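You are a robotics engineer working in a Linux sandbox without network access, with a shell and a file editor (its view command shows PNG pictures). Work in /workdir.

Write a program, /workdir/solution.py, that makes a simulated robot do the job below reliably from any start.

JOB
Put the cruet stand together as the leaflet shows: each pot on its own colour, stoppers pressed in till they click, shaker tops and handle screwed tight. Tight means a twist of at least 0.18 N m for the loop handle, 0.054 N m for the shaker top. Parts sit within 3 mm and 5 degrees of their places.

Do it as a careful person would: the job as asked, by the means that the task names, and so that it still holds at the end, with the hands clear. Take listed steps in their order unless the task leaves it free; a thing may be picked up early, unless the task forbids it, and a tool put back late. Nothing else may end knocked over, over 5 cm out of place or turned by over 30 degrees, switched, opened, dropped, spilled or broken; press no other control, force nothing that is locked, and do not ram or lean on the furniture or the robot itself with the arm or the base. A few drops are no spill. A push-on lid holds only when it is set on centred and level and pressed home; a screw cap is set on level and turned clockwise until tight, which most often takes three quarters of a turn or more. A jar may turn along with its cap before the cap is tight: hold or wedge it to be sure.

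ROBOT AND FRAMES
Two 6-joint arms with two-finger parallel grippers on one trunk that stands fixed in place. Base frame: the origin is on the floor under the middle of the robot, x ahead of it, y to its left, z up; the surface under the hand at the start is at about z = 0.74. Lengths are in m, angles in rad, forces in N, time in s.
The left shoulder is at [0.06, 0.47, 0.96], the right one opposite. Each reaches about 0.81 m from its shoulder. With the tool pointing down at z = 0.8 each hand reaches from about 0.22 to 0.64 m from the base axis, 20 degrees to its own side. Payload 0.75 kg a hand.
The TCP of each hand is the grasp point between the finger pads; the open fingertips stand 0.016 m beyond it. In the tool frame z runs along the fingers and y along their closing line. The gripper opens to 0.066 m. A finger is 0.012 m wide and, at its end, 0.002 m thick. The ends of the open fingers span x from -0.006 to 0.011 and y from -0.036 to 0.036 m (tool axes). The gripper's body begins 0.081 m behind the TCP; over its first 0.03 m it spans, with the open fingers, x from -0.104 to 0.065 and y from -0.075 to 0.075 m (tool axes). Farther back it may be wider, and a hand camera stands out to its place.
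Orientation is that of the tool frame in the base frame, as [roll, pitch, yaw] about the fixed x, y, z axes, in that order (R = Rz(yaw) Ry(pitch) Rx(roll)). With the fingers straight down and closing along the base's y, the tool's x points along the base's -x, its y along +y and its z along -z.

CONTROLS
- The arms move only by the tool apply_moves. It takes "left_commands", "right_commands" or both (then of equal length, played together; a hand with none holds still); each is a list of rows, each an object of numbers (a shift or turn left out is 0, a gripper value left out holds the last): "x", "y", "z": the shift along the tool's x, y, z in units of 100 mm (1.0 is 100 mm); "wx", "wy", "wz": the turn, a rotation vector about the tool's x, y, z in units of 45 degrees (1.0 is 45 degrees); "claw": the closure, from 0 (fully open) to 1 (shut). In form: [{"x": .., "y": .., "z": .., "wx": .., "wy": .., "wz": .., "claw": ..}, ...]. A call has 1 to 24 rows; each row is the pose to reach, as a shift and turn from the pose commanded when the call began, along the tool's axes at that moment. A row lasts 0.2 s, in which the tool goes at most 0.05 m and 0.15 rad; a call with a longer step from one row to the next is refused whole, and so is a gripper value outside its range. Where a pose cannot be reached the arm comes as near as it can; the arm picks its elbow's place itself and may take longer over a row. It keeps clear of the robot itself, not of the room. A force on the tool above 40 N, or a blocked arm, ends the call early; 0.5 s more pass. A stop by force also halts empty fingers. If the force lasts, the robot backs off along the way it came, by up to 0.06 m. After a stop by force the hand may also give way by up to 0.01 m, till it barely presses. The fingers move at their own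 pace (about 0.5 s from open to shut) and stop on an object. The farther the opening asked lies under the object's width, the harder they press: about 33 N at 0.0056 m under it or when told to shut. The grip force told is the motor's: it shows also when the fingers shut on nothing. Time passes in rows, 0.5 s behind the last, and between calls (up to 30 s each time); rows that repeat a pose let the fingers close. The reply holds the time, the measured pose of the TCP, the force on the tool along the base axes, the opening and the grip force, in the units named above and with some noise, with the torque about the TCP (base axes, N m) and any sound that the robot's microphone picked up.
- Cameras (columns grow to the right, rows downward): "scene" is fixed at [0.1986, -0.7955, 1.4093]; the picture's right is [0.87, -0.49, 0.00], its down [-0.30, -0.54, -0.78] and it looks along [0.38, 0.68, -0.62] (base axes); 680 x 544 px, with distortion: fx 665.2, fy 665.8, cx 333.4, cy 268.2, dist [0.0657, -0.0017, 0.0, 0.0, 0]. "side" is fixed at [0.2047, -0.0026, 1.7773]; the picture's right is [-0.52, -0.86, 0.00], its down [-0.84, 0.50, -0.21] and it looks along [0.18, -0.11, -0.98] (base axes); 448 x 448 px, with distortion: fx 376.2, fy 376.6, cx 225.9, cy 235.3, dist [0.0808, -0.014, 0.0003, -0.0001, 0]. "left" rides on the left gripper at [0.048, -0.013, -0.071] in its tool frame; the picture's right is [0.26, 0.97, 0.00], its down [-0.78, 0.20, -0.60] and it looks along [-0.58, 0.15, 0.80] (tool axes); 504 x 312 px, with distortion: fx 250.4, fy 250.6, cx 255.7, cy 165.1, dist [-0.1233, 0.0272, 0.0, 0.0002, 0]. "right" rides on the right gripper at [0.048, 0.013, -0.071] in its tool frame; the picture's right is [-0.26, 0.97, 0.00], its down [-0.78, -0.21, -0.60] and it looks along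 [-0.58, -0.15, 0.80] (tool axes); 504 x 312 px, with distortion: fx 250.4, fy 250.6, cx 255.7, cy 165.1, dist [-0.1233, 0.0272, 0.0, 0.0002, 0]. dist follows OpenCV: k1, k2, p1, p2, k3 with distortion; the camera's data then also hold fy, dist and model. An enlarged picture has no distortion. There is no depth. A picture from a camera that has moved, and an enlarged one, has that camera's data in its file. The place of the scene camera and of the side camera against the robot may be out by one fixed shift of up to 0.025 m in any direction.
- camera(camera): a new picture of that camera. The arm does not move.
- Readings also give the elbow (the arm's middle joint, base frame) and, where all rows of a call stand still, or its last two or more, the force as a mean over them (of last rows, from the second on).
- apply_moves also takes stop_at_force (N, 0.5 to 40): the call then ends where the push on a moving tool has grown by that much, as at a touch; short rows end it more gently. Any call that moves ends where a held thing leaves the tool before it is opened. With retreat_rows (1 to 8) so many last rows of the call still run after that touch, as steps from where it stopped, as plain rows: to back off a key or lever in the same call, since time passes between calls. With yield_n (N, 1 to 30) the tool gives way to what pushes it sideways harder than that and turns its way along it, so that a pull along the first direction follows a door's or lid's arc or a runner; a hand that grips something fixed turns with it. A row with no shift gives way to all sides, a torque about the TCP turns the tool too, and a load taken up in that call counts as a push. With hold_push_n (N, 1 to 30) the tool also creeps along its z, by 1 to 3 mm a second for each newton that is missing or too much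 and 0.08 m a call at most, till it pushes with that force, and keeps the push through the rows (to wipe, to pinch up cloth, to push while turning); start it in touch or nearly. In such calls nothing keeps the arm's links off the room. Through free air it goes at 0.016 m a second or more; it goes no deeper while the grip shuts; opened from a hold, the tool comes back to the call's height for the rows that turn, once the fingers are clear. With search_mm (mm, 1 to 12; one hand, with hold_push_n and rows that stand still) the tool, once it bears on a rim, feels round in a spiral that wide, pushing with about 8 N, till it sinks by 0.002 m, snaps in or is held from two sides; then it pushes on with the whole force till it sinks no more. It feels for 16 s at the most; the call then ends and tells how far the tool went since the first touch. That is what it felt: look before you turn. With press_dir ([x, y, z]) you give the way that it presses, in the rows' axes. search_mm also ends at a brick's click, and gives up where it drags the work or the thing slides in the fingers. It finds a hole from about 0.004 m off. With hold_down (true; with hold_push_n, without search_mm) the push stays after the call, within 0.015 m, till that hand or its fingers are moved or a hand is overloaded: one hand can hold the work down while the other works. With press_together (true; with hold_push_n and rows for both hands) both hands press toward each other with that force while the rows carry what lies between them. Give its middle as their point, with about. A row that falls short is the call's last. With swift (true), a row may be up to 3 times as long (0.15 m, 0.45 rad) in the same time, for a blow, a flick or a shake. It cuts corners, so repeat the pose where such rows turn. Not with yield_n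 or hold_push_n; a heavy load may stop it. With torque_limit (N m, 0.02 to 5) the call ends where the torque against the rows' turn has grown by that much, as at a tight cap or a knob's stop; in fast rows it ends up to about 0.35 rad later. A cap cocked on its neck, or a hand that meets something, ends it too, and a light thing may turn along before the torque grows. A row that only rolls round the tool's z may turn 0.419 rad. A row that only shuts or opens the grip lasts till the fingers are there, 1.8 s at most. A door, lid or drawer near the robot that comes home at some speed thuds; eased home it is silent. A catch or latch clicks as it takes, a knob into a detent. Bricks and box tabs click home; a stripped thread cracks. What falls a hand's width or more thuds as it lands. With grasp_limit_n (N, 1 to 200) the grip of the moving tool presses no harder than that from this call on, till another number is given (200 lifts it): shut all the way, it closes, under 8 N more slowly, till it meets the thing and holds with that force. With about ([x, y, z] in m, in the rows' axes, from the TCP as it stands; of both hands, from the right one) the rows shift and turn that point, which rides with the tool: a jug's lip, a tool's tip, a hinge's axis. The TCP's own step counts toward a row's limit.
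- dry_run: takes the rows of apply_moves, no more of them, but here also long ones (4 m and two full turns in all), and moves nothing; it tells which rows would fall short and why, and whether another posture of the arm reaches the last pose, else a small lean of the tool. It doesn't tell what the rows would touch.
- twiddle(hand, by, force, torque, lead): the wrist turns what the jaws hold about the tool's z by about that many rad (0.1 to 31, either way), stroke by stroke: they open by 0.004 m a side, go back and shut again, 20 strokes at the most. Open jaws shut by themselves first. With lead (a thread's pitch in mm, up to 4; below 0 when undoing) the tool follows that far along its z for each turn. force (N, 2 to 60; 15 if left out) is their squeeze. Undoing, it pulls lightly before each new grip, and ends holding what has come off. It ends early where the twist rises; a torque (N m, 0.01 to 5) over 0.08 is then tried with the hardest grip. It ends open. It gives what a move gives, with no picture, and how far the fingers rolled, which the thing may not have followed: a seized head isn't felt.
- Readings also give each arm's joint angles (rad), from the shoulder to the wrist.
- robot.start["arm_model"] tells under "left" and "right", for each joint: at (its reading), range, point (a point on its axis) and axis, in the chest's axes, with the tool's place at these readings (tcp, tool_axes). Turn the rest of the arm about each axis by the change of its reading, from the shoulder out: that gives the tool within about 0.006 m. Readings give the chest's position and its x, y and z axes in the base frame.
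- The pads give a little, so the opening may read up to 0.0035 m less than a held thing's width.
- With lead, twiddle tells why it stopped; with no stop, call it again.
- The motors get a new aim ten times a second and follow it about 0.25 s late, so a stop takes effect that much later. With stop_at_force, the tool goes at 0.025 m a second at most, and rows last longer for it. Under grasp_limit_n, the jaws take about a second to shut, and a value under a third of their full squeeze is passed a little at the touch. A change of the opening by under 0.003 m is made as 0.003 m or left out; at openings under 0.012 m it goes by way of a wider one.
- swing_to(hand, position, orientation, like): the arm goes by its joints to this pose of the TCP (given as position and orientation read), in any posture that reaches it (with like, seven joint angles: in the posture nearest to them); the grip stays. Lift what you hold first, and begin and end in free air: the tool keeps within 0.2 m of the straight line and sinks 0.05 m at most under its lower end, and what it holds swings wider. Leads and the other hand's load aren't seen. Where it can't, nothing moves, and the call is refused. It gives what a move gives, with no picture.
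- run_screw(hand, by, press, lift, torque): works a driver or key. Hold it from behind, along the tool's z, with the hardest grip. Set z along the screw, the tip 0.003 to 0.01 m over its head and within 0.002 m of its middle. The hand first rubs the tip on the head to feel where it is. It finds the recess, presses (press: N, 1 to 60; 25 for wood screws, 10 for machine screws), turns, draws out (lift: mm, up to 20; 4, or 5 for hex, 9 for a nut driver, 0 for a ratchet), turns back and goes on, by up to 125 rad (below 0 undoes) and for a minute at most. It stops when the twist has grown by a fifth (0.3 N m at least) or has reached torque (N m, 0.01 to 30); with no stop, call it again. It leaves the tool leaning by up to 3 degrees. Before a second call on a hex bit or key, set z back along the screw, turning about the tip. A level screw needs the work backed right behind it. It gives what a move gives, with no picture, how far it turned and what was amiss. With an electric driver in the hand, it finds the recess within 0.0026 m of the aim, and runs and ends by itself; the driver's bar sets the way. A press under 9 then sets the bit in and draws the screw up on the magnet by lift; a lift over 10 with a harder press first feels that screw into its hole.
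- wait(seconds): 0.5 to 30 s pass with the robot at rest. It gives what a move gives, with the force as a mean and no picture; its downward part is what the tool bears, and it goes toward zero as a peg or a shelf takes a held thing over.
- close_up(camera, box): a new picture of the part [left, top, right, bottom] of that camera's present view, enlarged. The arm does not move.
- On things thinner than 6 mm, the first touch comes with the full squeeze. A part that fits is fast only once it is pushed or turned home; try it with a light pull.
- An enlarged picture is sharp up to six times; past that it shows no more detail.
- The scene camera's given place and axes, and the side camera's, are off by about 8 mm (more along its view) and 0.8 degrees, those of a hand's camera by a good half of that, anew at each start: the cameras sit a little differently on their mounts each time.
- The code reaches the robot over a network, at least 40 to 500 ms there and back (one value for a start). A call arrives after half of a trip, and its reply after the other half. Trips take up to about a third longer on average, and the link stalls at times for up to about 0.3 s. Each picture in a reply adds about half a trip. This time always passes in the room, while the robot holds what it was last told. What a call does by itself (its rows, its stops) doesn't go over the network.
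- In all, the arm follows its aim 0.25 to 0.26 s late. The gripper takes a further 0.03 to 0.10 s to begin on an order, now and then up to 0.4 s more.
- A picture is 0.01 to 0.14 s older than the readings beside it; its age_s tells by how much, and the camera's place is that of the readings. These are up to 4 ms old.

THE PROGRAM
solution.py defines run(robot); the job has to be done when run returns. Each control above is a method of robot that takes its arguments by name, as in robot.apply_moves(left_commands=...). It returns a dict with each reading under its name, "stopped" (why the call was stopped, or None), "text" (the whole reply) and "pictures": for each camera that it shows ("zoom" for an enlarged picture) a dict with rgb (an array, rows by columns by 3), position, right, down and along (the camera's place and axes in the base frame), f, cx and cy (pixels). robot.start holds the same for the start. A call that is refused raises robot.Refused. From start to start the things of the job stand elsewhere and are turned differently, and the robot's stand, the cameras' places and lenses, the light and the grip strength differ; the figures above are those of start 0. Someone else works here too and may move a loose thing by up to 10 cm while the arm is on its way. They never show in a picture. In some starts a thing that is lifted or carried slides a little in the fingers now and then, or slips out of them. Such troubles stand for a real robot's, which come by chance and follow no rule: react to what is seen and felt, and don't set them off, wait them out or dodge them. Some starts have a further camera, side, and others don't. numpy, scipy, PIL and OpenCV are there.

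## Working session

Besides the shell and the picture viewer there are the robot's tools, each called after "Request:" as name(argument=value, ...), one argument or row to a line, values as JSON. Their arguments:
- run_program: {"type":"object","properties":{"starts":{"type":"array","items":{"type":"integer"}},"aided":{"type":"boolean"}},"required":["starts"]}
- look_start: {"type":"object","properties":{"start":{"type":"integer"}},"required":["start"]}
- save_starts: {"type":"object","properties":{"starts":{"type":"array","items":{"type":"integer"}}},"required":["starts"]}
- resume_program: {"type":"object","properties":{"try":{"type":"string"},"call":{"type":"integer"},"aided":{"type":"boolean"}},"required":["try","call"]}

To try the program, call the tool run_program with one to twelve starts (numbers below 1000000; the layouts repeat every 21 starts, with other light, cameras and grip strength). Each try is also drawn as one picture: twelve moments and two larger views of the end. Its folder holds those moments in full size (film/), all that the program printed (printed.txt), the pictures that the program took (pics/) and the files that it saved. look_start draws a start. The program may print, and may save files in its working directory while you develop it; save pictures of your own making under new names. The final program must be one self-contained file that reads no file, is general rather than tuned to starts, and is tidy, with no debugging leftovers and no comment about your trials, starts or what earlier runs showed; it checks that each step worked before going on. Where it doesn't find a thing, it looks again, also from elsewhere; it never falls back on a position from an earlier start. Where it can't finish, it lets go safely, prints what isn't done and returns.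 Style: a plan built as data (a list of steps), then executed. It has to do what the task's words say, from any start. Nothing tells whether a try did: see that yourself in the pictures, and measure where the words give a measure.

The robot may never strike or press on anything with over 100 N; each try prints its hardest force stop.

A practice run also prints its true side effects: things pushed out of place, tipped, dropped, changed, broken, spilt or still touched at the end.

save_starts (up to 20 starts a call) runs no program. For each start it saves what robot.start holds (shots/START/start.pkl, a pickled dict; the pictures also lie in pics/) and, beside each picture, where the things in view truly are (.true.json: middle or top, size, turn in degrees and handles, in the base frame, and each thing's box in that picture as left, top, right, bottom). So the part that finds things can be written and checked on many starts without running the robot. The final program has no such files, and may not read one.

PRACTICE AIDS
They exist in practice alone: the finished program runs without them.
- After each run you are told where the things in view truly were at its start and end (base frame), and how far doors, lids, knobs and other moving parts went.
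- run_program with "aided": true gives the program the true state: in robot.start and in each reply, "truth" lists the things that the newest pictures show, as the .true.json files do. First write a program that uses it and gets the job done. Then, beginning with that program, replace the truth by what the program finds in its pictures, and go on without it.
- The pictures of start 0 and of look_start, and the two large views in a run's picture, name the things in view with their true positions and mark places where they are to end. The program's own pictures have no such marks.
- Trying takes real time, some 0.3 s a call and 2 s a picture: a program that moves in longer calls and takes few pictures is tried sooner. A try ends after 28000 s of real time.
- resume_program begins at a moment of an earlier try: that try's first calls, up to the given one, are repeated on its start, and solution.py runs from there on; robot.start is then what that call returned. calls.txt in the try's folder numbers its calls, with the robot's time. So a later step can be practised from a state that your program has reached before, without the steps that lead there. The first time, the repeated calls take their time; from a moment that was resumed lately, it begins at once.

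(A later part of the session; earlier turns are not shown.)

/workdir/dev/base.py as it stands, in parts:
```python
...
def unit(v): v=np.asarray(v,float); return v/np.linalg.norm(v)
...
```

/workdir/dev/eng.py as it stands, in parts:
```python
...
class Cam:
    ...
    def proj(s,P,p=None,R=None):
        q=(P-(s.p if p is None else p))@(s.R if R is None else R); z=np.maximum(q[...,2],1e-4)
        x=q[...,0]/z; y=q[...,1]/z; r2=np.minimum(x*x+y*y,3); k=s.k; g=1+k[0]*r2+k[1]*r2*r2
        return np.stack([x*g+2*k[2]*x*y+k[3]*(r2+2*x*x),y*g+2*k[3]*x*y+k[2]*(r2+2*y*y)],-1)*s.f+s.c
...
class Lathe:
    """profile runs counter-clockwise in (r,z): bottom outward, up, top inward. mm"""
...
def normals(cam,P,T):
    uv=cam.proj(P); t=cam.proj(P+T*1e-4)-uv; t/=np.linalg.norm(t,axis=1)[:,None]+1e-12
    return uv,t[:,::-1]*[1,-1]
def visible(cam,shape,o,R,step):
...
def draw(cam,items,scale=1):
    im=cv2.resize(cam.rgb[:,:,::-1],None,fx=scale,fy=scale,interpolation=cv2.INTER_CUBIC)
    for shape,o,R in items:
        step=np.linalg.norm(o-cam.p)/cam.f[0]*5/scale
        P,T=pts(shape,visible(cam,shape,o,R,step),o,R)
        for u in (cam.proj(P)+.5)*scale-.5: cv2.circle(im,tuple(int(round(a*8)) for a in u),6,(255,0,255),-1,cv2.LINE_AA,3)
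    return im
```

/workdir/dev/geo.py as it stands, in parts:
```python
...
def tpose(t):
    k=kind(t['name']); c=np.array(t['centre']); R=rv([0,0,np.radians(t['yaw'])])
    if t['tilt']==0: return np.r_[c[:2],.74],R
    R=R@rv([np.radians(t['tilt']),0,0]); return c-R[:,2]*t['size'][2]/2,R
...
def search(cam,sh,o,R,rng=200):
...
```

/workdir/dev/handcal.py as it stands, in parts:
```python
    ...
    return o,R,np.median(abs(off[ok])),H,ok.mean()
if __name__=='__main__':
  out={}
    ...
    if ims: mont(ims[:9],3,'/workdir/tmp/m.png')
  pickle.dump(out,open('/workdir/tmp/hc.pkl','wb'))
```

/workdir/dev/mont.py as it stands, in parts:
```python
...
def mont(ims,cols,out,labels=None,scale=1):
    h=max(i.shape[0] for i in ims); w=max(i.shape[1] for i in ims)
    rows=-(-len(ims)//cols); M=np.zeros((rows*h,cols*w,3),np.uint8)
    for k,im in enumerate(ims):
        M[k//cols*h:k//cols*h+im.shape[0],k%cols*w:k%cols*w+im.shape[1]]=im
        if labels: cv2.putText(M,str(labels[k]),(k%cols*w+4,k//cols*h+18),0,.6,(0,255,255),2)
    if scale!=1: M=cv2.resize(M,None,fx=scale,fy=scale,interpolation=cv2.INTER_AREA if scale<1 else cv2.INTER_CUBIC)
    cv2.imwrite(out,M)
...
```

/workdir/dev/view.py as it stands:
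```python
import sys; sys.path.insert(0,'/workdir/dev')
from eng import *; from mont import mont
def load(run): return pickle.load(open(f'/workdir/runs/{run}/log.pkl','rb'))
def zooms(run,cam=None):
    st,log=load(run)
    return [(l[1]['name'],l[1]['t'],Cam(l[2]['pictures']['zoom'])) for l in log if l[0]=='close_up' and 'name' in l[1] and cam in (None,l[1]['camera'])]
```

Request:
run_program(
  starts=[2,5,18],
  aided=true,
)

```text
start 2: the program ran to its end; ended at 403 s after 342 calls; force stops 0; side effects: none; picture: runs/006_start2/film.png
truly, at the start (base frame, m): cruet base middle [0.501, -0.085, 0.777], turned -93.0 degrees; spacer collar middle [0.619, -0.178, 0.755], turned -107.0 degrees; ring gallery middle [0.535, 0.129, 0.75], turned 174.0 degrees; oil cruet middle [0.493, -0.32, 0.794], turned -18.0 degrees; vinegar cruet middle [0.683, -0.336, 0.794], turned -31.0 degrees; sauce cruet middle [0.42, -0.324, 0.794], turned 80.0 degrees; salt shaker middle [0.627, -0.082, 0.77], turned -10.0 degrees; mustard crock middle [0.372, -0.169, 0.766], turned -157.0 degrees; mustard liner middle [0.347, -0.29, 0.765], turned -1.0 degrees; mustard lid middle [0.279, -0.231, 0.753], turned 145.0 degrees; pepper shaker middle [0.589, -0.305, 0.77], turned -82.0 degrees; loop handle middle [0.316, 0.266, 0.748], turned 128.0 degrees; oil stopper middle [0.302, 0.008, 0.75], turned -156.0 degrees; vinegar stopper middle [0.435, 0.096, 0.75], turned -20.0 degrees; sauce stopper middle [0.396, 0.033, 0.756], turned -1.0 degrees; shaker top middle [0.279, 0.187, 0.75], turned 40.0 degrees
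truly, at the end (base frame, m): cruet base middle [0.501, -0.085, 0.777], turned -93.0 degrees; spacer collar middle [0.619, -0.178, 0.755], turned -107.0 degrees; ring gallery middle [0.535, 0.129, 0.75], turned 174.0 degrees; oil cruet middle [0.493, -0.32, 0.794], turned -18.0 degrees; vinegar cruet middle [0.683, -0.336, 0.794], turned -31.0 degrees; sauce cruet middle [0.42, -0.324, 0.794], turned 80.0 degrees; salt shaker middle [0.627, -0.082, 0.77], turned -10.0 degrees; mustard crock middle [0.372, -0.169, 0.766], turned -157.0 degrees; mustard liner middle [0.347, -0.29, 0.765], turned -1.0 degrees; mustard lid middle [0.279, -0.231, 0.753], turned 145.0 degrees; pepper shaker middle [0.589, -0.305, 0.77], turned -82.0 degrees; loop handle middle [0.316, 0.266, 0.748], turned 128.0 degrees; oil stopper middle [0.302, 0.008, 0.75], turned -156.0 degrees; vinegar stopper middle [0.435, 0.096, 0.75], turned -20.0 degrees; sauce stopper middle [0.396, 0.033, 0.756], turned -1.0 degrees; shaker top middle [0.279, 0.187, 0.75], turned 40.0 degrees

start 5: the program ran to its end; ended at 335 s after 342 calls; force stops 0; side effects: none; picture: runs/006_start5/film.png
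truly, at the start (base frame, m): cruet base middle [0.494, 0.034, 0.777], turned -91.0 degrees; spacer collar middle [0.306, 0.084, 0.755], turned 179.0 degrees; ring gallery middle [0.587, 0.26, 0.75], turned -102.0 degrees; oil cruet middle [0.641, -0.108, 0.794], turned 158.0 degrees; vinegar cruet middle [0.564, -0.142, 0.794], turned -78.0 degrees; sauce cruet middle [0.647, -0.191, 0.794], turned 19.0 degrees; salt shaker middle [0.642, 0.084, 0.77], turned -63.0 degrees; mustard crock middle [0.509, -0.244, 0.766], turned 58.0 degrees; mustard liner middle [0.467, -0.158, 0.765], turned -109.0 degrees; mustard lid middle [0.407, -0.27, 0.753], turned -159.0 degrees; pepper shaker middle [0.408, -0.202, 0.77], turned 170.0 degrees; loop handle middle [0.351, 0.04, 0.748], turned -56.0 degrees; oil stopper middle [0.451, 0.313, 0.75], turned -91.0 degrees; vinegar stopper middle [0.432, 0.248, 0.75], turned -94.0 degrees; sauce stopper middle [0.311, -0.201, 0.75], turned 123.0 degrees; shaker top middle [0.318, -0.284, 0.75], turned 54.0 degrees
truly, at the end (base frame, m): cruet base middle [0.494, 0.034, 0.777], turned -91.0 degrees; spacer collar middle [0.306, 0.084, 0.755], turned 179.0 degrees; ring gallery middle [0.587, 0.26, 0.75], turned -102.0 degrees; oil cruet middle [0.641, -0.108, 0.794], turned 158.0 degrees; vinegar cruet middle [0.564, -0.142, 0.794], turned -78.0 degrees; sauce cruet middle [0.647, -0.191, 0.794], turned 19.0 degrees; salt shaker middle [0.642, 0.084, 0.77], turned -63.0 degrees; mustard crock middle [0.509, -0.244, 0.766], turned 58.0 degrees; mustard liner middle [0.467, -0.158, 0.765], turned -109.0 degrees; mustard lid middle [0.407, -0.27, 0.753], turned -159.0 degrees; pepper shaker middle [0.408, -0.202, 0.77], turned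 170.0 degrees; loop handle middle [0.351, 0.04, 0.748], turned -56.0 degrees; oil stopper middle [0.451, 0.313, 0.75], turned -91.0 degrees; vinegar stopper middle [0.432, 0.248, 0.75], turned -94.0 degrees; sauce stopper middle [0.311, -0.201, 0.75], turned 123.0 degrees; shaker top middle [0.318, -0.284, 0.75], turned 54.0 degrees

start 18: the program ran to its end; ended at 294 s after 342 calls; force stops 0; side effects: none; picture: runs/006_start18/film.png
truly, at the start (base frame, m): cruet base middle [0.464, -0.059, 0.777], turned -2.0 degrees; spacer collar middle [0.59, -0.106, 0.755], turned -57.0 degrees; ring gallery middle [0.569, 0.214, 0.75], turned -98.0 degrees; oil cruet middle [0.588, 0.087, 0.794], turned 111.0 degrees; vinegar cruet middle [0.573, -0.216, 0.794], turned 132.0 degrees; sauce cruet middle [0.49, -0.231, 0.794], turned 163.0 degrees; salt shaker middle [0.518, -0.299, 0.77], turned -93.0 degrees; mustard crock middle [0.303, -0.128, 0.766], turned -50.0 degrees; mustard liner middle [0.643, -0.202, 0.765], turned -30.0 degrees; mustard lid middle [0.409, -0.251, 0.753], turned 88.0 degrees; pepper shaker middle [0.285, -0.208, 0.77], turned 53.0 degrees; loop handle middle [0.395, 0.238, 0.753], turned 95.0 degrees; oil stopper middle [0.404, 0.115, 0.75], turned -166.0 degrees; vinegar stopper middle [0.335, 0.312, 0.75], turned 97.0 degrees; sauce stopper middle [0.264, 0.265, 0.75], turned -18.0 degrees; shaker top middle [0.271, 0.154, 0.75], turned 167.0 degrees
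truly, at the end (base frame, m): cruet base middle [0.464, -0.059, 0.777], turned -2.0 degrees; spacer collar middle [0.59, -0.106, 0.755], turned -57.0 degrees; ring gallery middle [0.569, 0.214, 0.75], turned -98.0 degrees; oil cruet middle [0.588, 0.087, 0.794], turned 111.0 degrees; vinegar cruet middle [0.573, -0.216, 0.794], turned 132.0 degrees; sauce cruet middle [0.49, -0.231, 0.794], turned 163.0 degrees; salt shaker middle [0.518, -0.299, 0.77], turned -93.0 degrees; mustard crock middle [0.303, -0.128, 0.766], turned -50.0 degrees; mustard liner middle [0.643, -0.202, 0.765], turned -30.0 degrees; mustard lid middle [0.409, -0.251, 0.753], turned 88.0 degrees; pepper shaker middle [0.285, -0.208, 0.77], turned 53.0 degrees; loop handle middle [0.395, 0.238, 0.753], turned 95.0 degrees; oil stopper middle [0.404, 0.115, 0.75], turned -166.0 degrees; vinegar stopper middle [0.335, 0.312, 0.75], turned 97.0 degrees; sauce stopper middle [0.264, 0.265, 0.75], turned -18.0 degrees; shaker top middle [0.271, 0.154, 0.75], turned 167.0 degrees
```

```bash
cd /workdir/dev; df -h /workdir | tail -1; python3 - <<'EOF'
from geo import *
st,log=load('006_start2')
Z=[l[2]['pictures']['zoom']['rgb'][:,:,::-1] for l in log if l[0]=='close_up']
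mont([cv2.resize(z,None,fx=1.3,fy=1.3,interpolation=cv2.INTER_CUBIC) for z in Z[:3]+Z[4:7]],3,'/workdir/tmp/m.png')
EOF
```

```text
/dev/vda        252G  2.7G   79G   4% /
```

View /workdir/tmp/m.png

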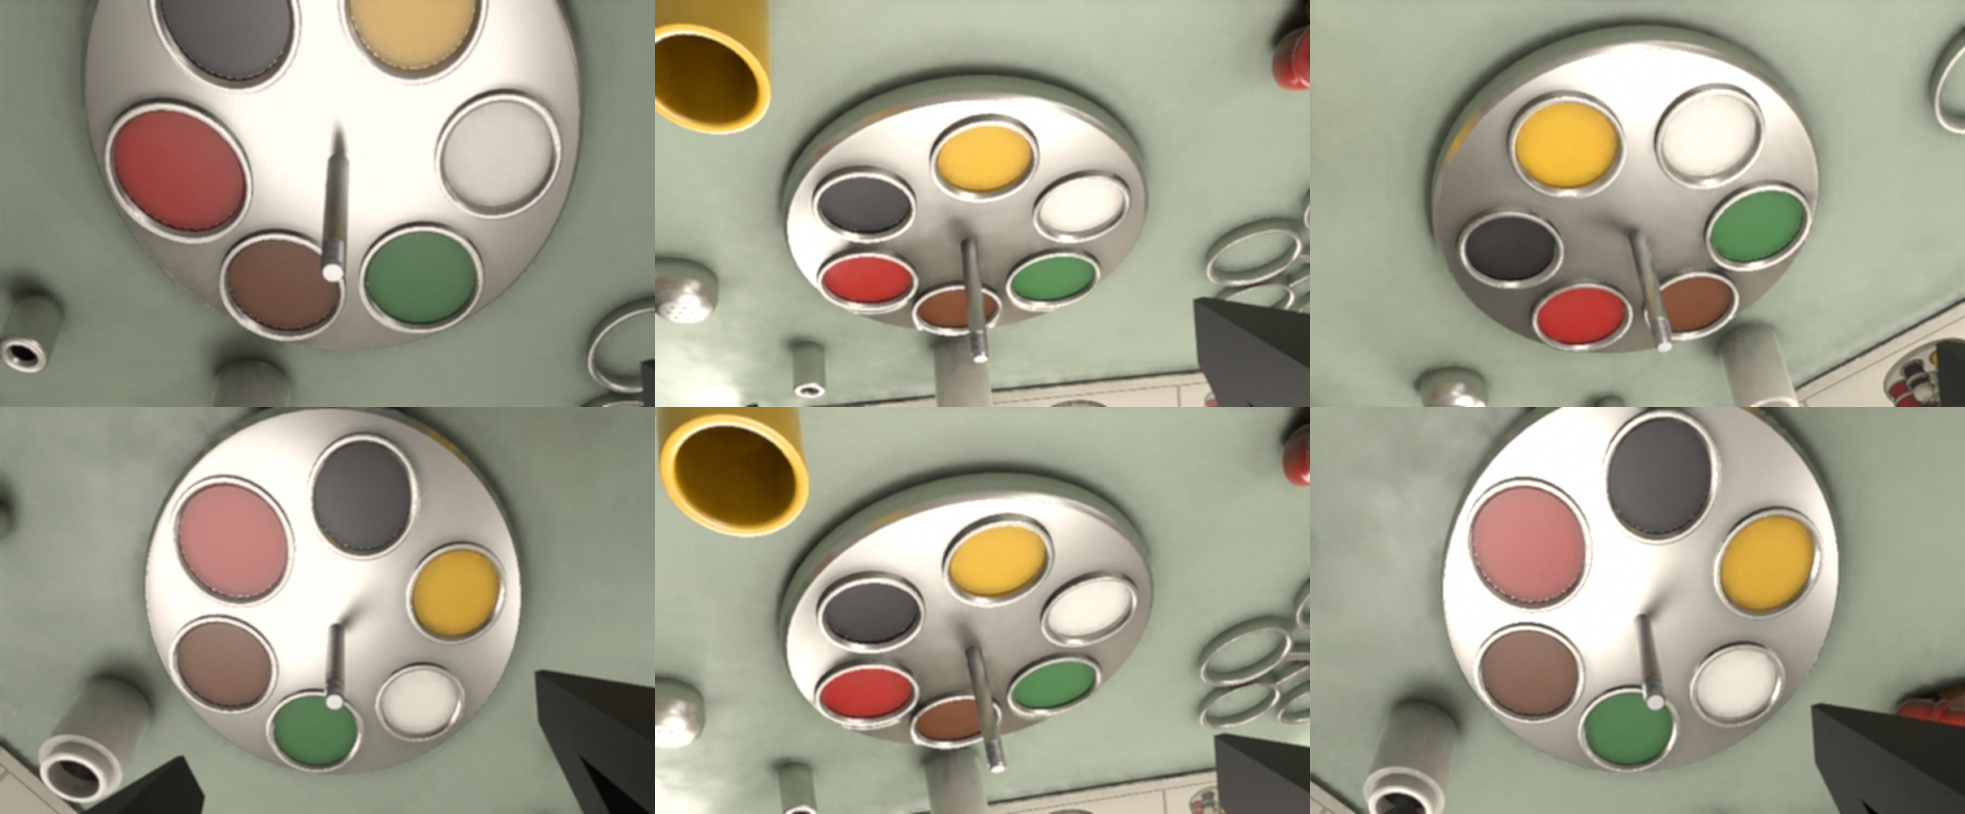

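```bash
cd /workdir/dev; cat > hc2.py <<'EOF'
from geo import *
from scipy.ndimage import gaussian_filter1d
def bshape(g):
    g=type('g',(),g)
    o=[Lathe([(0,0),(g.R,0),(g.R,g.h-g.c),(g.R-g.c,g.h),(0,g.h)]),Lathe([(g.rp,g.h),(g.rp,g.H-1),(g.rp-1,g.H),(0,g.H)],marks=(2,))]
    for i in range(6):
        r=g.rb if i in (5,0,1) else g.rs; a=np.pi/2+i*np.pi/3
        o.append(Lathe([(r+g.w,g.zf+g.hr),(r,g.zf),(0,g.zf)],at=(56*np.cos(a),56*np.sin(a),0),marks=(1,)))
    return o
def edges2(cam,uv,nrm,rng,first,sig=1.0,tan=2):
    st=.5; t=np.arange(-rng-3*sig,rng+3*sig+.01,st); tg=nrm[:,::-1]*[1,-1]; prof=0
    for k in np.linspace(-tan,tan,3):
        q=(uv[:,None]+nrm[:,None]*t[None,:,None]+tg[:,None]*k).astype(np.float32)
        prof=prof+cv2.remap(cam.img,q[...,0],q[...,1],cv2.INTER_LINEAR,borderMode=cv2.BORDER_REPLICATE)/3
    d=gaussian_filter1d(prof,sig/st,axis=1,order=1)/st; m=d.mean(2,keepdims=True)
    g=np.linalg.norm(np.where(first[:,None,None],(d-m)*2+m*.4,d),axis=2)
    pk=(g[:,1:-1]>g[:,:-2])&(g[:,1:-1]>=g[:,2:]); sc=np.where(pk,np.sqrt(g[:,1:-1]),0)*np.exp(-.5*(t[1:-1]/(rng*.7))**2)*(np.abs(t[1:-1])<=rng)
    j=sc.argmax(1)+1; i=np.arange(len(uv)); a,b,c=g[i,j-1],g[i,j],g[i,j+1]
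    off=t[j]+st*np.clip(.5*(a-c)/np.minimum(a-2*b+c,-1e-6),-.5,.5)
    return off,np.where(sc.max(1)>0,b,0)
def meas(c,sh,o,R,rng,mask):
    SS=visible(c,sh,o,R,np.linalg.norm(o-c.p)/c.f[0]*4); P,T=pts(sh,SS,o,R); uv,n=normals(c,P,T)
    comp=np.concatenate([np.full(len(S),i) for i,S in enumerate(SS)])
    off,st=edges2(c,uv,n,rng,comp>=2); f=mask[1].proj(P).astype(int).clip(0,[503,311]); ok=~mask[0][f[:,1],f[:,0]]
    J=np.array([((c.proj(P+(np.eye(3)[i] if i<3 else np.cross(np.eye(3)[i-3],P-o))*1e-5)-uv)*n).sum(1)/1e-5 for i in range(6)]).T
    w=ok*np.minimum(st/8,1)**2*np.where(comp==5,.3,1)*np.where(comp==0,.3,1)
    return SS,uv,n,off,w,J
def fit6(c,sh,o,R,mask,rngs):
    for rng in rngs:
        SS,uv,n,off,w0,J=meas(c,sh,o,R,rng,mask); d=np.zeros(6)
        for _ in range(4):
            w=w0/(1+((off-J@d)/(rng/4))**2)**2
            H=J.T@(J*w[:,None]); d=np.linalg.solve(H+np.diag([1e3]*3+[1e2]*3),J.T@(w*off))
        o=o+d[:3]; R=rv(d[3:])@R
    return o,R,np.median(abs(off[w0>.5])),H
g=dict(R=86,h=11,c=1.5,rp=4,H=73.6,rb=22.2,rs=19.2,w=1.3,zf=12,hr=2.5)
if __name__=='__main__':
  sh=bshape(g); data=[]
  for run in sys.argv[1:]:
    st,log=load(run); t=[t for t in st['truth'] if t['name']=='cruet base'][0]; o0,R0=tpose(t)
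    for h in ('right','left'):
        L=[(Cam(l[2]['pictures']['zoom']),Cam(log[i-1][2]['pictures'][h]),log[i-2][2],log[i-4][2]) for i,l in enumerate(log) if l[0]=='close_up' and l[1]['camera']==h]
        med=np.percentile([c[1].img.mean(2) for c in L],75,axis=0); mask=cv2.dilate((med<95).astype(np.uint8),np.ones((7,7)))>0
        for c,full,rd,prev in L:
            try:
                best=None
                for a in (-.06,0,.06):
                    Ra=rv(unit(o0-c.p)*a)@R0; d,s=search(full,sh,o0,Ra,35)
                    if best is None or s>best[0]: best=(s,d,Ra)
                s,d,Ra=best; r1=unit(full.ray(full.proj(o0)+d)); r0=unit(o0-c.p); Q=rv(np.cross(r0,r1))
                o,R,m,H=fit6(c,sh,c.p+Q@(o0-c.p),Q@Ra,(mask,full),(12,9,7,5,4,3))
            except Exception as e: print(e); continue
            data.append(dict(run=run,h=h,c=c,rd=rd,prev=prev,o=o,R=R,H=H,m=m,o0=o0,R0=R0,mask=(mask,full),am=st['arm_model'][h]))
  keys=list(g)
  for it in range(5):
    A=np.zeros((len(keys),)*2); b=np.zeros(len(keys)); sh=bshape(g); shs=[bshape({**g,k:g[k]+.01}) for k in keys]
    for D in data[::3]:
        c=D['c']; D['o'],D['R'],D['m'],D['H']=fit6(c,sh,D['o'],D['R'],D['mask'],(3,3))
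        if D['m']>.7: continue
        SS,uv,n,off,w,J=meas(c,sh,D['o'],D['R'],3,D['mask']); w=w/(1+(off/.8)**2)**2
        K=np.array([((c.proj(pts(s2,SS,D['o'],D['R'])[0])-uv)*n).sum(1)/.01 for s2 in shs]).T
        K=K-J@np.linalg.solve(J.T@(J*w[:,None]),J.T@(K*w[:,None])); A+=K.T@(K*w[:,None]); b+=K.T@(w*off)
    d=np.linalg.solve(A+np.eye(len(keys))*5,b)*1.5
    for k,v in zip(keys,d): g[k]+=v
    print({k:round(float(v),2) for k,v in g.items()},np.median([D['m'] for D in data[::3]]))
  sh=bshape(g)
  for D in data: D['o'],D['R'],D['m'],D['H']=fit6(D['c'],sh,D['o'],D['R'],D['mask'],(5,3,3,2.5))
  mont([draw(D['c'],[(sh,D['o'],D['R'])],1.3) for D in data[:3]+data[4:7]],3,'/workdir/tmp/m.png')
  for D in data: c=D.pop('c'); D['cp'],D['cR']=c.p,c.R; D.pop('mask')
  pickle.dump(data,open('/workdir/tmp/hc.pkl','wb')); print(np.round([D['m'] for D in data],1))
EOF
time python3 hc2.py 006_start2 006_start5 006_start18
```

```text
{'R': 85.94, 'h': 10.57, 'c': 1.98, 'rp': 3.95, 'H': 73.04, 'rb': 22.12, 'rs': 19.13, 'w': 1.3, 'zf': 11.85, 'hr': 2.5} 0.500866802118253
{'R': 85.9, 'h': 10.06, 'c': 2.06, 'rp': 3.93, 'H': 72.64, 'rb': 22.06, 'rs': 19.08, 'w': 1.3, 'zf': 11.81, 'hr': 2.5} 0.4523593131452799
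{'R': 85.84, 'h': 9.84, 'c': 1.97, 'rp': 3.92, 'H': 72.45, 'rb': 22.01, 'rs': 19.03, 'w': 1.3, 'zf': 11.91, 'hr': 2.5} 0.41732819750905037
{'R': 85.76, 'h': 9.96, 'c': 1.99, 'rp': 3.91, 'H': 72.42, 'rb': 21.96, 'rs': 18.99, 'w': 1.3, 'zf': 12.04, 'hr': 2.5} 0.39390489645302296
{'R': 85.71, 'h': 10.11, 'c': 2.07, 'rp': 3.91, 'H': 72.41, 'rb': 21.94, 'rs': 18.95, 'w': 1.3, 'zf': 12.14, 'hr': 2.5} 0.37338395044207573
[0.4 0.6 0.6 0.6 0.8 0.7 0.8 0.7 0.6 0.5 0.5 0.4 0.6 0.4 0.5 0.5 0.6 0.7
 0.5 0.6 0.8 0.6 0.9 0.9 0.6 0.7 0.7 0.6 0.7 0.6 0.6 0.6 0.5 0.5 1.  1.
 0.7 0.4 0.7 0.8 0.5 0.3 0.5 0.3 0.2 0.3 0.3 0.2 0.3 0.6 0.3 0.3 0.2 0.3
 0.2 0.2 0.3 0.3 0.3 0.3 0.4 0.2 0.3 0.3 0.3 0.2 0.2 0.2 0.6 0.2 0.2 0.2
 0.3 0.5 0.2 0.2 0.3 0.2 0.3 0.3 0.4 0.6 0.5 0.6 0.5 0.4 0.5 0.5 0.4 0.4
 0.3 0.3 0.3 0.5 0.8 0.5 0.5 0.4 0.4 0.3 0.4 0.8 0.4 0.3 1.  0.4 0.3 0.4
 0.4 0.7 0.3 0.3 0.4 0.3 0.7 0.6 0.3 0.3 0.4 0.4 0.4 0.3 0.2 0.3 0.3 0.4
 0.2 0.2 0.4 0.2 0.4 0.4 0.3 0.4 0.3 0.3 0.2 0.4 0.3 0.7 0.4 0.3 0.4 0.4
 0.3 0.3 0.2 0.3 0.4 0.3 0.4 0.4 0.3 0.7 0.3 0.3 0.3 0.4 0.4 0.4 0.5 0.4
 0.4 0.4 0.6 0.4 0.9 0.8 0.6 0.5 0.6 0.5 0.6 0.6 0.3 0.3 0.6 0.4 0.5 0.5
 0.4 0.6 0.6 0.5 0.3 0.6 0.3 0.3 0.4 0.3 0.4 0.7 0.5 0.6 0.7 0.6 0.5 0.4
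 0.6 0.6 0.3 0.2 0.3 0.3 0.2 0.4 0.4 0.3 0.3 0.5 0.2 0.2 0.3 0.3 0.3 0.3
 0.3 0.4 0.6 0.5 0.3 0.5 0.3 0.3 0.2 0.3 0.3 0.4 0.3 0.3 0.3 0.3 0.3 0.3
 0.3 0.4 0.3 0.3 0.5 0.4]
real	2m19.943s
user	2m18.217s
sys	0m1.087s
```

View /workdir/tmp/m.png

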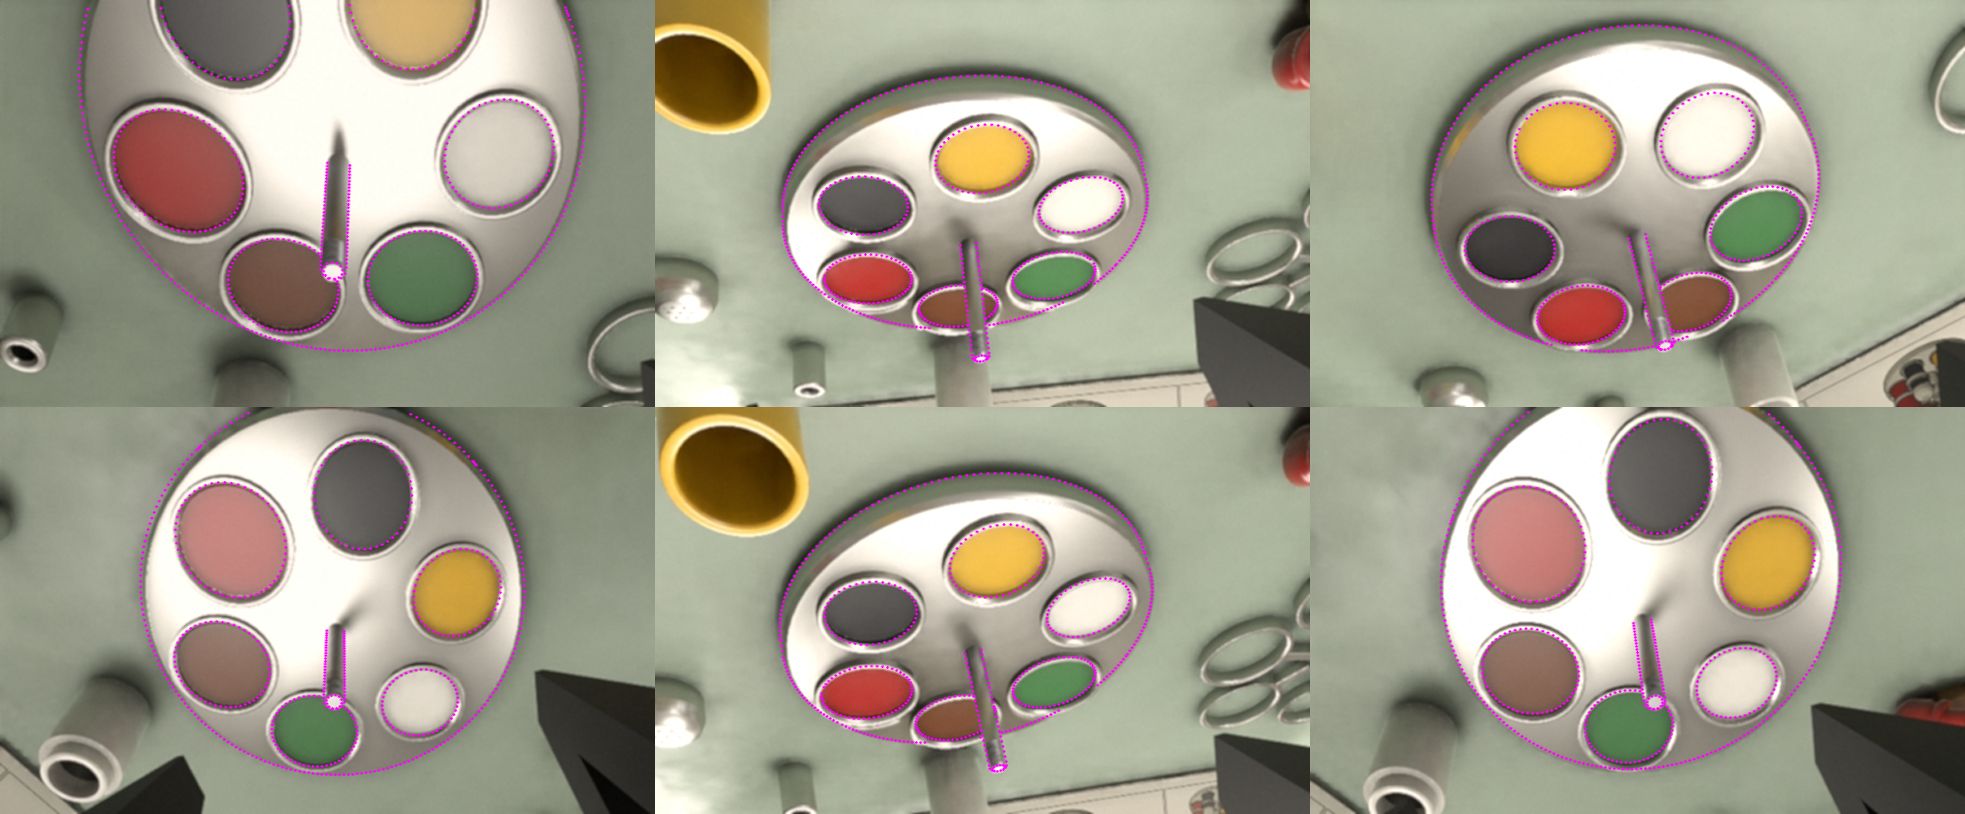

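```bash
cd /workdir/dev; cat > kin.py <<'EOF'
from geo import *
np.set_printoptions(precision=2,suppress=True,linewidth=200)
JI=[0,1,3,4,5,6]
def fk(am,q,chest=np.array([0,0,.96])):
    R=np.eye(3); t=np.zeros(3); ax=[];pt=[]
    for j,qq in zip(JI,q):
        a=R@unit(am['axis'][j]); p=R@np.array(am['point'][j])+t; Q=rv(a*(qq-am['at'][j])); R=Q@R; t=Q@(t-p)+p; ax.append(a); pt.append(p+chest)
    T=np.array(am['tool_axes']).T
    return R@np.array(am['tcp'])+t+chest,R@T,np.array(ax),np.array(pt)
def grav(ax,pt,p):
    ms=[((pt[1]+pt[2])/2,.8,2),((pt[2]+pt[3])/2,.35,3),((pt[3]+pt[4])/2,.4,4),(pt[5],.15,5),((pt[5]*.85+p*.15),.6,6)]
    return np.array([sum(ax[j]@np.cross(c-pt[j],[0,0,-9.8*m]) for c,m,k in ms if j<k) for j in range(6)])
if __name__=='__main__':
  data=pickle.load(open('/workdir/tmp/hc.pkl','rb'))
  for run in sorted(set(D['run'] for D in data)):
   for h in ('right','left'):
    L=[D for D in data if D['run']==run and D['h']==h]; am=L[0]['am']; e=[]
    for D in L:
        D['q']=np.array(D['rd'][h+'_joint angles'])[JI]; D['p']=np.array(D['rd'][h+'_position']); D['Rt']=rpy(D['rd'][h+'_orientation'])
        p,R,D['ax'],D['pt']=fk(am,D['q']); e.append(np.r_[(p-D['p'])*1000,np.degrees(lg(R@D['Rt'].T))]); D['g']=grav(D['ax'],D['pt'],p)
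        D['s']=np.sign(D['q']-np.array(D['prev'][h+'_joint angles'])[JI])
        D['mnt']=np.r_[D['Rt'].T@(D['cp']-D['p'])*1000]
    print(run,h,'fk vs read',np.mean(e,0),np.std(e,0),'mount',np.mean([D['mnt'] for D in L],0),np.std([D['mnt'] for D in L],0))
    def model(x,D,use):
        dq=x[:6]+use[0]*x[6:12]*D['g']+use[1]*x[12:18]*D['s']+use[2]*x[18:24]*np.tanh(D['g']/.05)
        p0,R0,_,_=fk(am,D['q']); p1,R1,_,_=fk(am,D['q']+dq); Q=R1@R0.T
        cp=p1+Q@(D['cp']-p0)+R1@x[24:27]; cR=rv(R1@x[27:30])@Q@D['cR']
        o=D['o0']+x[30:33]; R=rv([0,0,x[33]])@D['R0']
        o=D['cp']+D['cR']@cR.T@(o-cp); R=D['cR']@cR.T@R
        return np.r_[(o-D['o'])*1000,np.degrees(lg(R@D['R'].T))]
    for use in ((0,0,0),(1,0,0),(1,1,0),(1,0,1)):
        sig=np.r_[[.04]*6,[.02]*6,[.01]*12,[.005]*3,[.01]*3,.0004,.0004,.001,.006]
        W=np.array([2,2,2,3,3,5])
        r=least_squares(lambda x:np.concatenate([model(x,D,use)*W for D in L]+[x/sig]),np.zeros(34),loss='soft_l1',x_scale=sig,max_nfev=8)
        E=r.fun[:6*len(L)].reshape(-1,6)/W; x=r.x
        print('  ',use,'mad',np.median(abs(E),0)*1.48,'off',np.degrees(x[:6]),'flex',np.degrees(x[6:12])*use[0],'bl',np.degrees(x[12:18]*use[1]+x[18:24]*use[2]),'cam',x[24:27]*1000,np.degrees(x[27:30]))
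EOF
time python3 kin.py
```

```text
Traceback (most recent call last):
  File "/workdir/dev/kin.py", line 21, in <module>
    D['s']=np.sign(D['q']-np.array(D['prev'][h+'_joint angles'])[JI])
                                   ~~~~~~~~~^^^^^^^^^^^^^^^^^^^
KeyError: 'right_joint angles'

real	0m0.651s
user	0m0.723s
sys	0m0.100s
```

```bash
cd /workdir/dev; sed -i "s/D\['prev'\]\[h+'_joint angles'\]/D['prev'].get(h+'_joint angles',[0]*7)/" kin.py; python3 - <<'EOF'
from geo import *
data=pickle.load(open('/workdir/tmp/hc.pkl','rb')); k=0
for run in ('006_start2','006_start5','006_start18'):
    st,log=load(run)
    for h in ('right','left'):
        for i,l in enumerate(log):
            if l[0]=='close_up' and l[1]['camera']==h:
                data[k]['prev']=([st]+[a[2] for a in log[:i-3] if a[0]=='apply_moves'])[-1]; data[k]['prev']={a:b for a,b in data[k]['prev'].items() if a!='pictures'}; k+=1
print(k,len(data)); pickle.dump(data,open('/workdir/tmp/hc.pkl','wb'))
EOF
time python3 kin.py
```

```text
240 240
006_start18 right fk vs read [-0.01 -0.06 -0.    0.   -0.   -0.01] [0.3  0.24 0.37 0.06 0.05 0.07] mount [ 48.02  11.92 -71.49] [0.69 0.32 0.29]
   (0, 0, 0) mad [0.74 0.88 1.62 0.53 0.42 0.41] off [-0.2   0.37 -0.21  0.28  0.16  3.82] flex [-0.  0.  0. -0. -0. -0.] bl [0. 0. 0. 0. 0. 0.] cam [-2.08  1.38 -1.02] [-0.09  0.12  0.22]
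   (1, 0, 0) mad [0.69 0.88 1.64 0.58 0.39 0.42] off [-0.22  0.52  0.08  0.28  0.25  3.78] flex [ 0.   -0.01 -0.12  0.18 -0.04 -0.  ] bl [0. 0. 0. 0. 0. 0.] cam [-1.89  1.49 -1.04] [-0.1   0.08  0.21]
   (1, 1, 0) mad [1.04 0.98 1.4  0.73 0.43 0.54] off [-0.29  0.48  0.11  0.35  0.3   3.62] flex [ 0.   -0.02 -0.14  0.1  -0.02 -0.  ] bl [ 0.02 -0.03 -0.03 -0.   -0.    0.02] cam [-0.99  1.69 -0.34] [-0.1   0.03  0.2 ]
   (1, 0, 1) mad [0.62 0.99 1.6  0.56 0.41 0.42] off [-0.23  0.46  0.01  0.28  0.26  3.78] flex [-0.   -0.01 -0.08  0.06  0.   -0.  ] bl [ 0.    0.03  0.    0.08 -0.03 -0.  ] cam [-2.02  1.54 -0.92] [-0.11  0.07  0.21]
006_start18 left fk vs read [-0.15  0.01 -0.01  0.    0.01  0.  ] [0.33 0.24 0.39 0.07 0.05 0.06] mount [ 48.19 -12.82 -70.68] [0.2  0.18 0.16]
   (0, 0, 0) mad [1.1  1.08 1.09 0.48 0.33 1.27] off [-2.27 -0.02  0.27  5.6   0.49 -7.12] flex [ 0. -0. -0.  0.  0.  0.] bl [ 0.  0.  0.  0.  0. -0.] cam [3.5  3.21 0.2 ] [0.01 0.18 0.4 ]
   (1, 0, 0) mad [3.33 2.54 6.75 1.24 0.78 3.49] off [-0.9  -0.05  0.1   3.55  0.27 -1.97] flex [0.   0.05 0.11 0.   0.08 0.  ] bl [-0. -0.  0.  0. -0.  0.] cam [ 0.09  2.65 -0.1 ] [-0.11 -0.01  0.09]
   (1, 1, 0) mad [1.59 2.29 3.22 0.7  0.6  3.06] off [-1.61 -0.15  0.13  4.54  0.31 -3.31] flex [-0.    0.01  0.12  0.05  0.08  0.  ] bl [ 0.01 -0.02 -0.05 -0.   -0.    0.04] cam [ 0.76  3.5  -0.33] [-0.16  0.03  0.17]
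   (1, 0, 1) mad [1.07 1.44 5.16 0.17 0.14 1.01] off [-2.05  0.12  0.13  5.3   0.35 -5.34] flex [-0.   -0.07  0.12  0.05  0.08  0.  ] bl [0.   0.01 0.01 0.09 0.05 0.  ] cam [1.79 3.39 0.15] [-0.12  0.11  0.29]
006_start2 right fk vs read [-0.06  0.01 -0.12 -0.01  0.02  0.02] [0.25 0.31 0.29 0.03 0.06 0.06] mount [ 48.03  12.09 -71.43] [0.54 0.27 0.26]
   (0, 0, 0) mad [0.5  0.75 1.74 0.47 0.63 0.34] off [ 0.28 -0.15  0.47 -0.52 -0.74 -2.87] flex [-0.  0. -0. -0. -0.  0.] bl [ 0. -0.  0.  0.  0.  0.] cam [ 4.22  1.34 -2.64] [-0.07  0.25 -0.18]
   (1, 0, 0) mad [0.37 0.61 1.52 0.45 0.63 0.35] off [ 0.29  0.12 -0.34 -0.55 -0.65 -2.89] flex [-0.   -0.02  0.19  0.16 -0.43 -0.  ] bl [-0.  0.  0. -0.  0. -0.] cam [ 4.34  1.56 -3.31] [-0.02  0.21 -0.17]
   (1, 1, 0) mad [1.   0.51 1.65 0.51 0.58 0.34] off [ 0.28 -0.38  0.09 -0.56 -0.84 -2.85] flex [-0.    0.02  0.14  0.28 -0.09  0.  ] bl [ 0.   -0.02  0.02 -0.01  0.01  0.01] cam [ 4.13  1.04 -2.05] [-0.06  0.25 -0.18]
   (1, 0, 1) mad [0.6  0.82 1.61 0.52 0.58 0.35] off [ 0.3  -0.4   0.03 -0.53 -0.76 -2.89] flex [-0.    0.01  0.18  0.18 -0.06  0.  ] bl [-0.   -0.03  0.    0.09 -0.05  0.  ] cam [ 3.91  0.97 -1.6 ] [-0.06  0.23 -0.18]
006_start2 left fk vs read [ 0.01  0.03 -0.   -0.01 -0.01  0.01] [0.32 0.25 0.45 0.06 0.05 0.06] mount [ 48.15 -12.83 -70.79] [0.17 0.19 0.19]
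   (0, 0, 0) mad [1.07 1.87 0.69 0.3  0.63 0.38] off [-0.77  0.1   0.64  1.28  1.41  0.87] flex [-0.  0. -0. -0. -0. -0.] bl [0. 0. 0. 0. 0. 0.] cam [-0.12 -0.5  -0.03] [ 0.03  0.01 -0.05]
   (1, 0, 0) mad [1.51 4.04 3.42 0.57 2.51 2.21] off [-0.17  0.03  0.29  0.19  0.4   0.14] flex [-0.    0.    0.28 -0.02  0.03 -0.  ] bl [-0.  0. -0.  0. -0. -0.] cam [ 0.09 -0.05 -0.13] [ 0.    0.01 -0.01]
   (1, 1, 0) mad [1.5  4.25 3.15 0.49 2.63 2.26] off [-0.15  0.02  0.27  0.17  0.38  0.12] flex [-0.    0.01  0.26 -0.01  0.03 -0.  ] bl [-0.01 -0.01  0.    0.01 -0.01  0.  ] cam [ 0.09 -0.05 -0.12] [ 0.    0.01 -0.01]
   (1, 0, 1) mad [1.41 3.83 3.41 0.59 2.49 2.21] off [-0.17  0.03  0.29  0.19  0.4   0.14] flex [ 0.    0.    0.27 -0.01  0.03 -0.  ] bl [-0.    0.    0.02 -0.01  0.02 -0.  ] cam [ 0.09 -0.05 -0.13] [ 0.    0.01 -0.01]
006_start5 right fk vs read [ 0.05 -0.01 -0.03 -0.02  0.01 -0.  ] [0.3  0.29 0.33 0.06 0.06 0.06] mount [ 47.31  13.26 -71.15] [0.38 0.35 0.29]
   (0, 0, 0) mad [1.08 1.07 0.71 0.17 0.58 0.45] off [-1.04 -0.13 -0.01  2.15  1.13  0.42] flex [ 0. -0.  0. -0. -0.  0.] bl [ 0.  0. -0.  0.  0. -0.] cam [-1.1  -0.58  0.46] [ 0.01 -0.07  0.03]
   (1, 0, 0) mad [0.44 0.73 0.48 0.27 0.34 0.1 ] off [-1.13 -0.06  0.05  2.26  1.31  0.08] flex [-0.    0.01 -0.03 -0.06  0.03  0.  ] bl [ 0.  0. -0.  0.  0.  0.] cam [-2.48 -1.47 -0.05] [-0.09 -0.2   0.01]
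   (1, 1, 0) mad [0.8  0.77 0.54 0.28 0.34 0.11] off [-1.13 -0.07  0.02  2.26  1.35  0.08] flex [ 0.    0.01 -0.04 -0.15  0.04 -0.  ] bl [ 0.05  0.    0.01 -0.02 -0.01  0.02] cam [-2.5  -1.22  0.47] [-0.08 -0.17  0.01]
   (1, 0, 1) mad [0.37 0.48 0.49 0.27 0.39 0.11] off [-1.11 -0.01  0.03  2.23  1.28  0.09] flex [-0.    0.01 -0.05 -0.04  0.03  0.  ] bl [ 0.   -0.    0.    0.01  0.05  0.  ] cam [-2.2  -1.34 -0.  ] [-0.09 -0.18  0.01]
006_start5 left fk vs read [-0.05 -0.01  0.13 -0.02 -0.02 -0.01] [0.25 0.26 0.39 0.05 0.05 0.06] mount [ 48.03 -12.67 -70.73] [0.14 0.23 0.18]
   (0, 0, 0) mad [0.27 0.2  0.55 0.07 0.06 0.09] off [ 0.34  0.19 -0.11 -1.16  0.33 -0.25] flex [-0.  0.  0. -0.  0.  0.] bl [-0.  0. -0. -0.  0.  0.] cam [ 3.57 -0.31  1.24] [ 0.32 -0.15  0.01]
   (1, 0, 0) mad [0.36 0.99 0.81 0.44 0.3  0.09] off [ 0.41  0.29 -0.01 -1.26  0.18 -0.14] flex [-0.    0.01 -0.04  0.11 -0.03  0.  ] bl [ 0.  0.  0. -0.  0.  0.] cam [ 1.7  -1.41  0.22] [0.15 0.06 0.02]
   (1, 1, 0) mad [0.46 0.94 0.76 0.42 0.32 0.11] off [ 0.4   0.29 -0.   -1.25  0.17 -0.15] flex [ 0.    0.01 -0.03  0.09 -0.03  0.  ] bl [ 0.    0.    0.   -0.    0.02  0.02] cam [ 1.7  -1.43  0.27] [0.15 0.06 0.02]
   (1, 0, 1) mad [0.59 1.13 0.73 0.44 0.34 0.1 ] off [ 0.4   0.29 -0.02 -1.24  0.21 -0.15] flex [-0.    0.01 -0.03  0.05 -0.02  0.  ] bl [ 0.    0.02 -0.    0.09 -0.03  0.  ] cam [ 1.49 -1.47  0.36] [0.15 0.04 0.02]
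real	1m6.350s
user	1m6.172s
sys	0m0.055s
```

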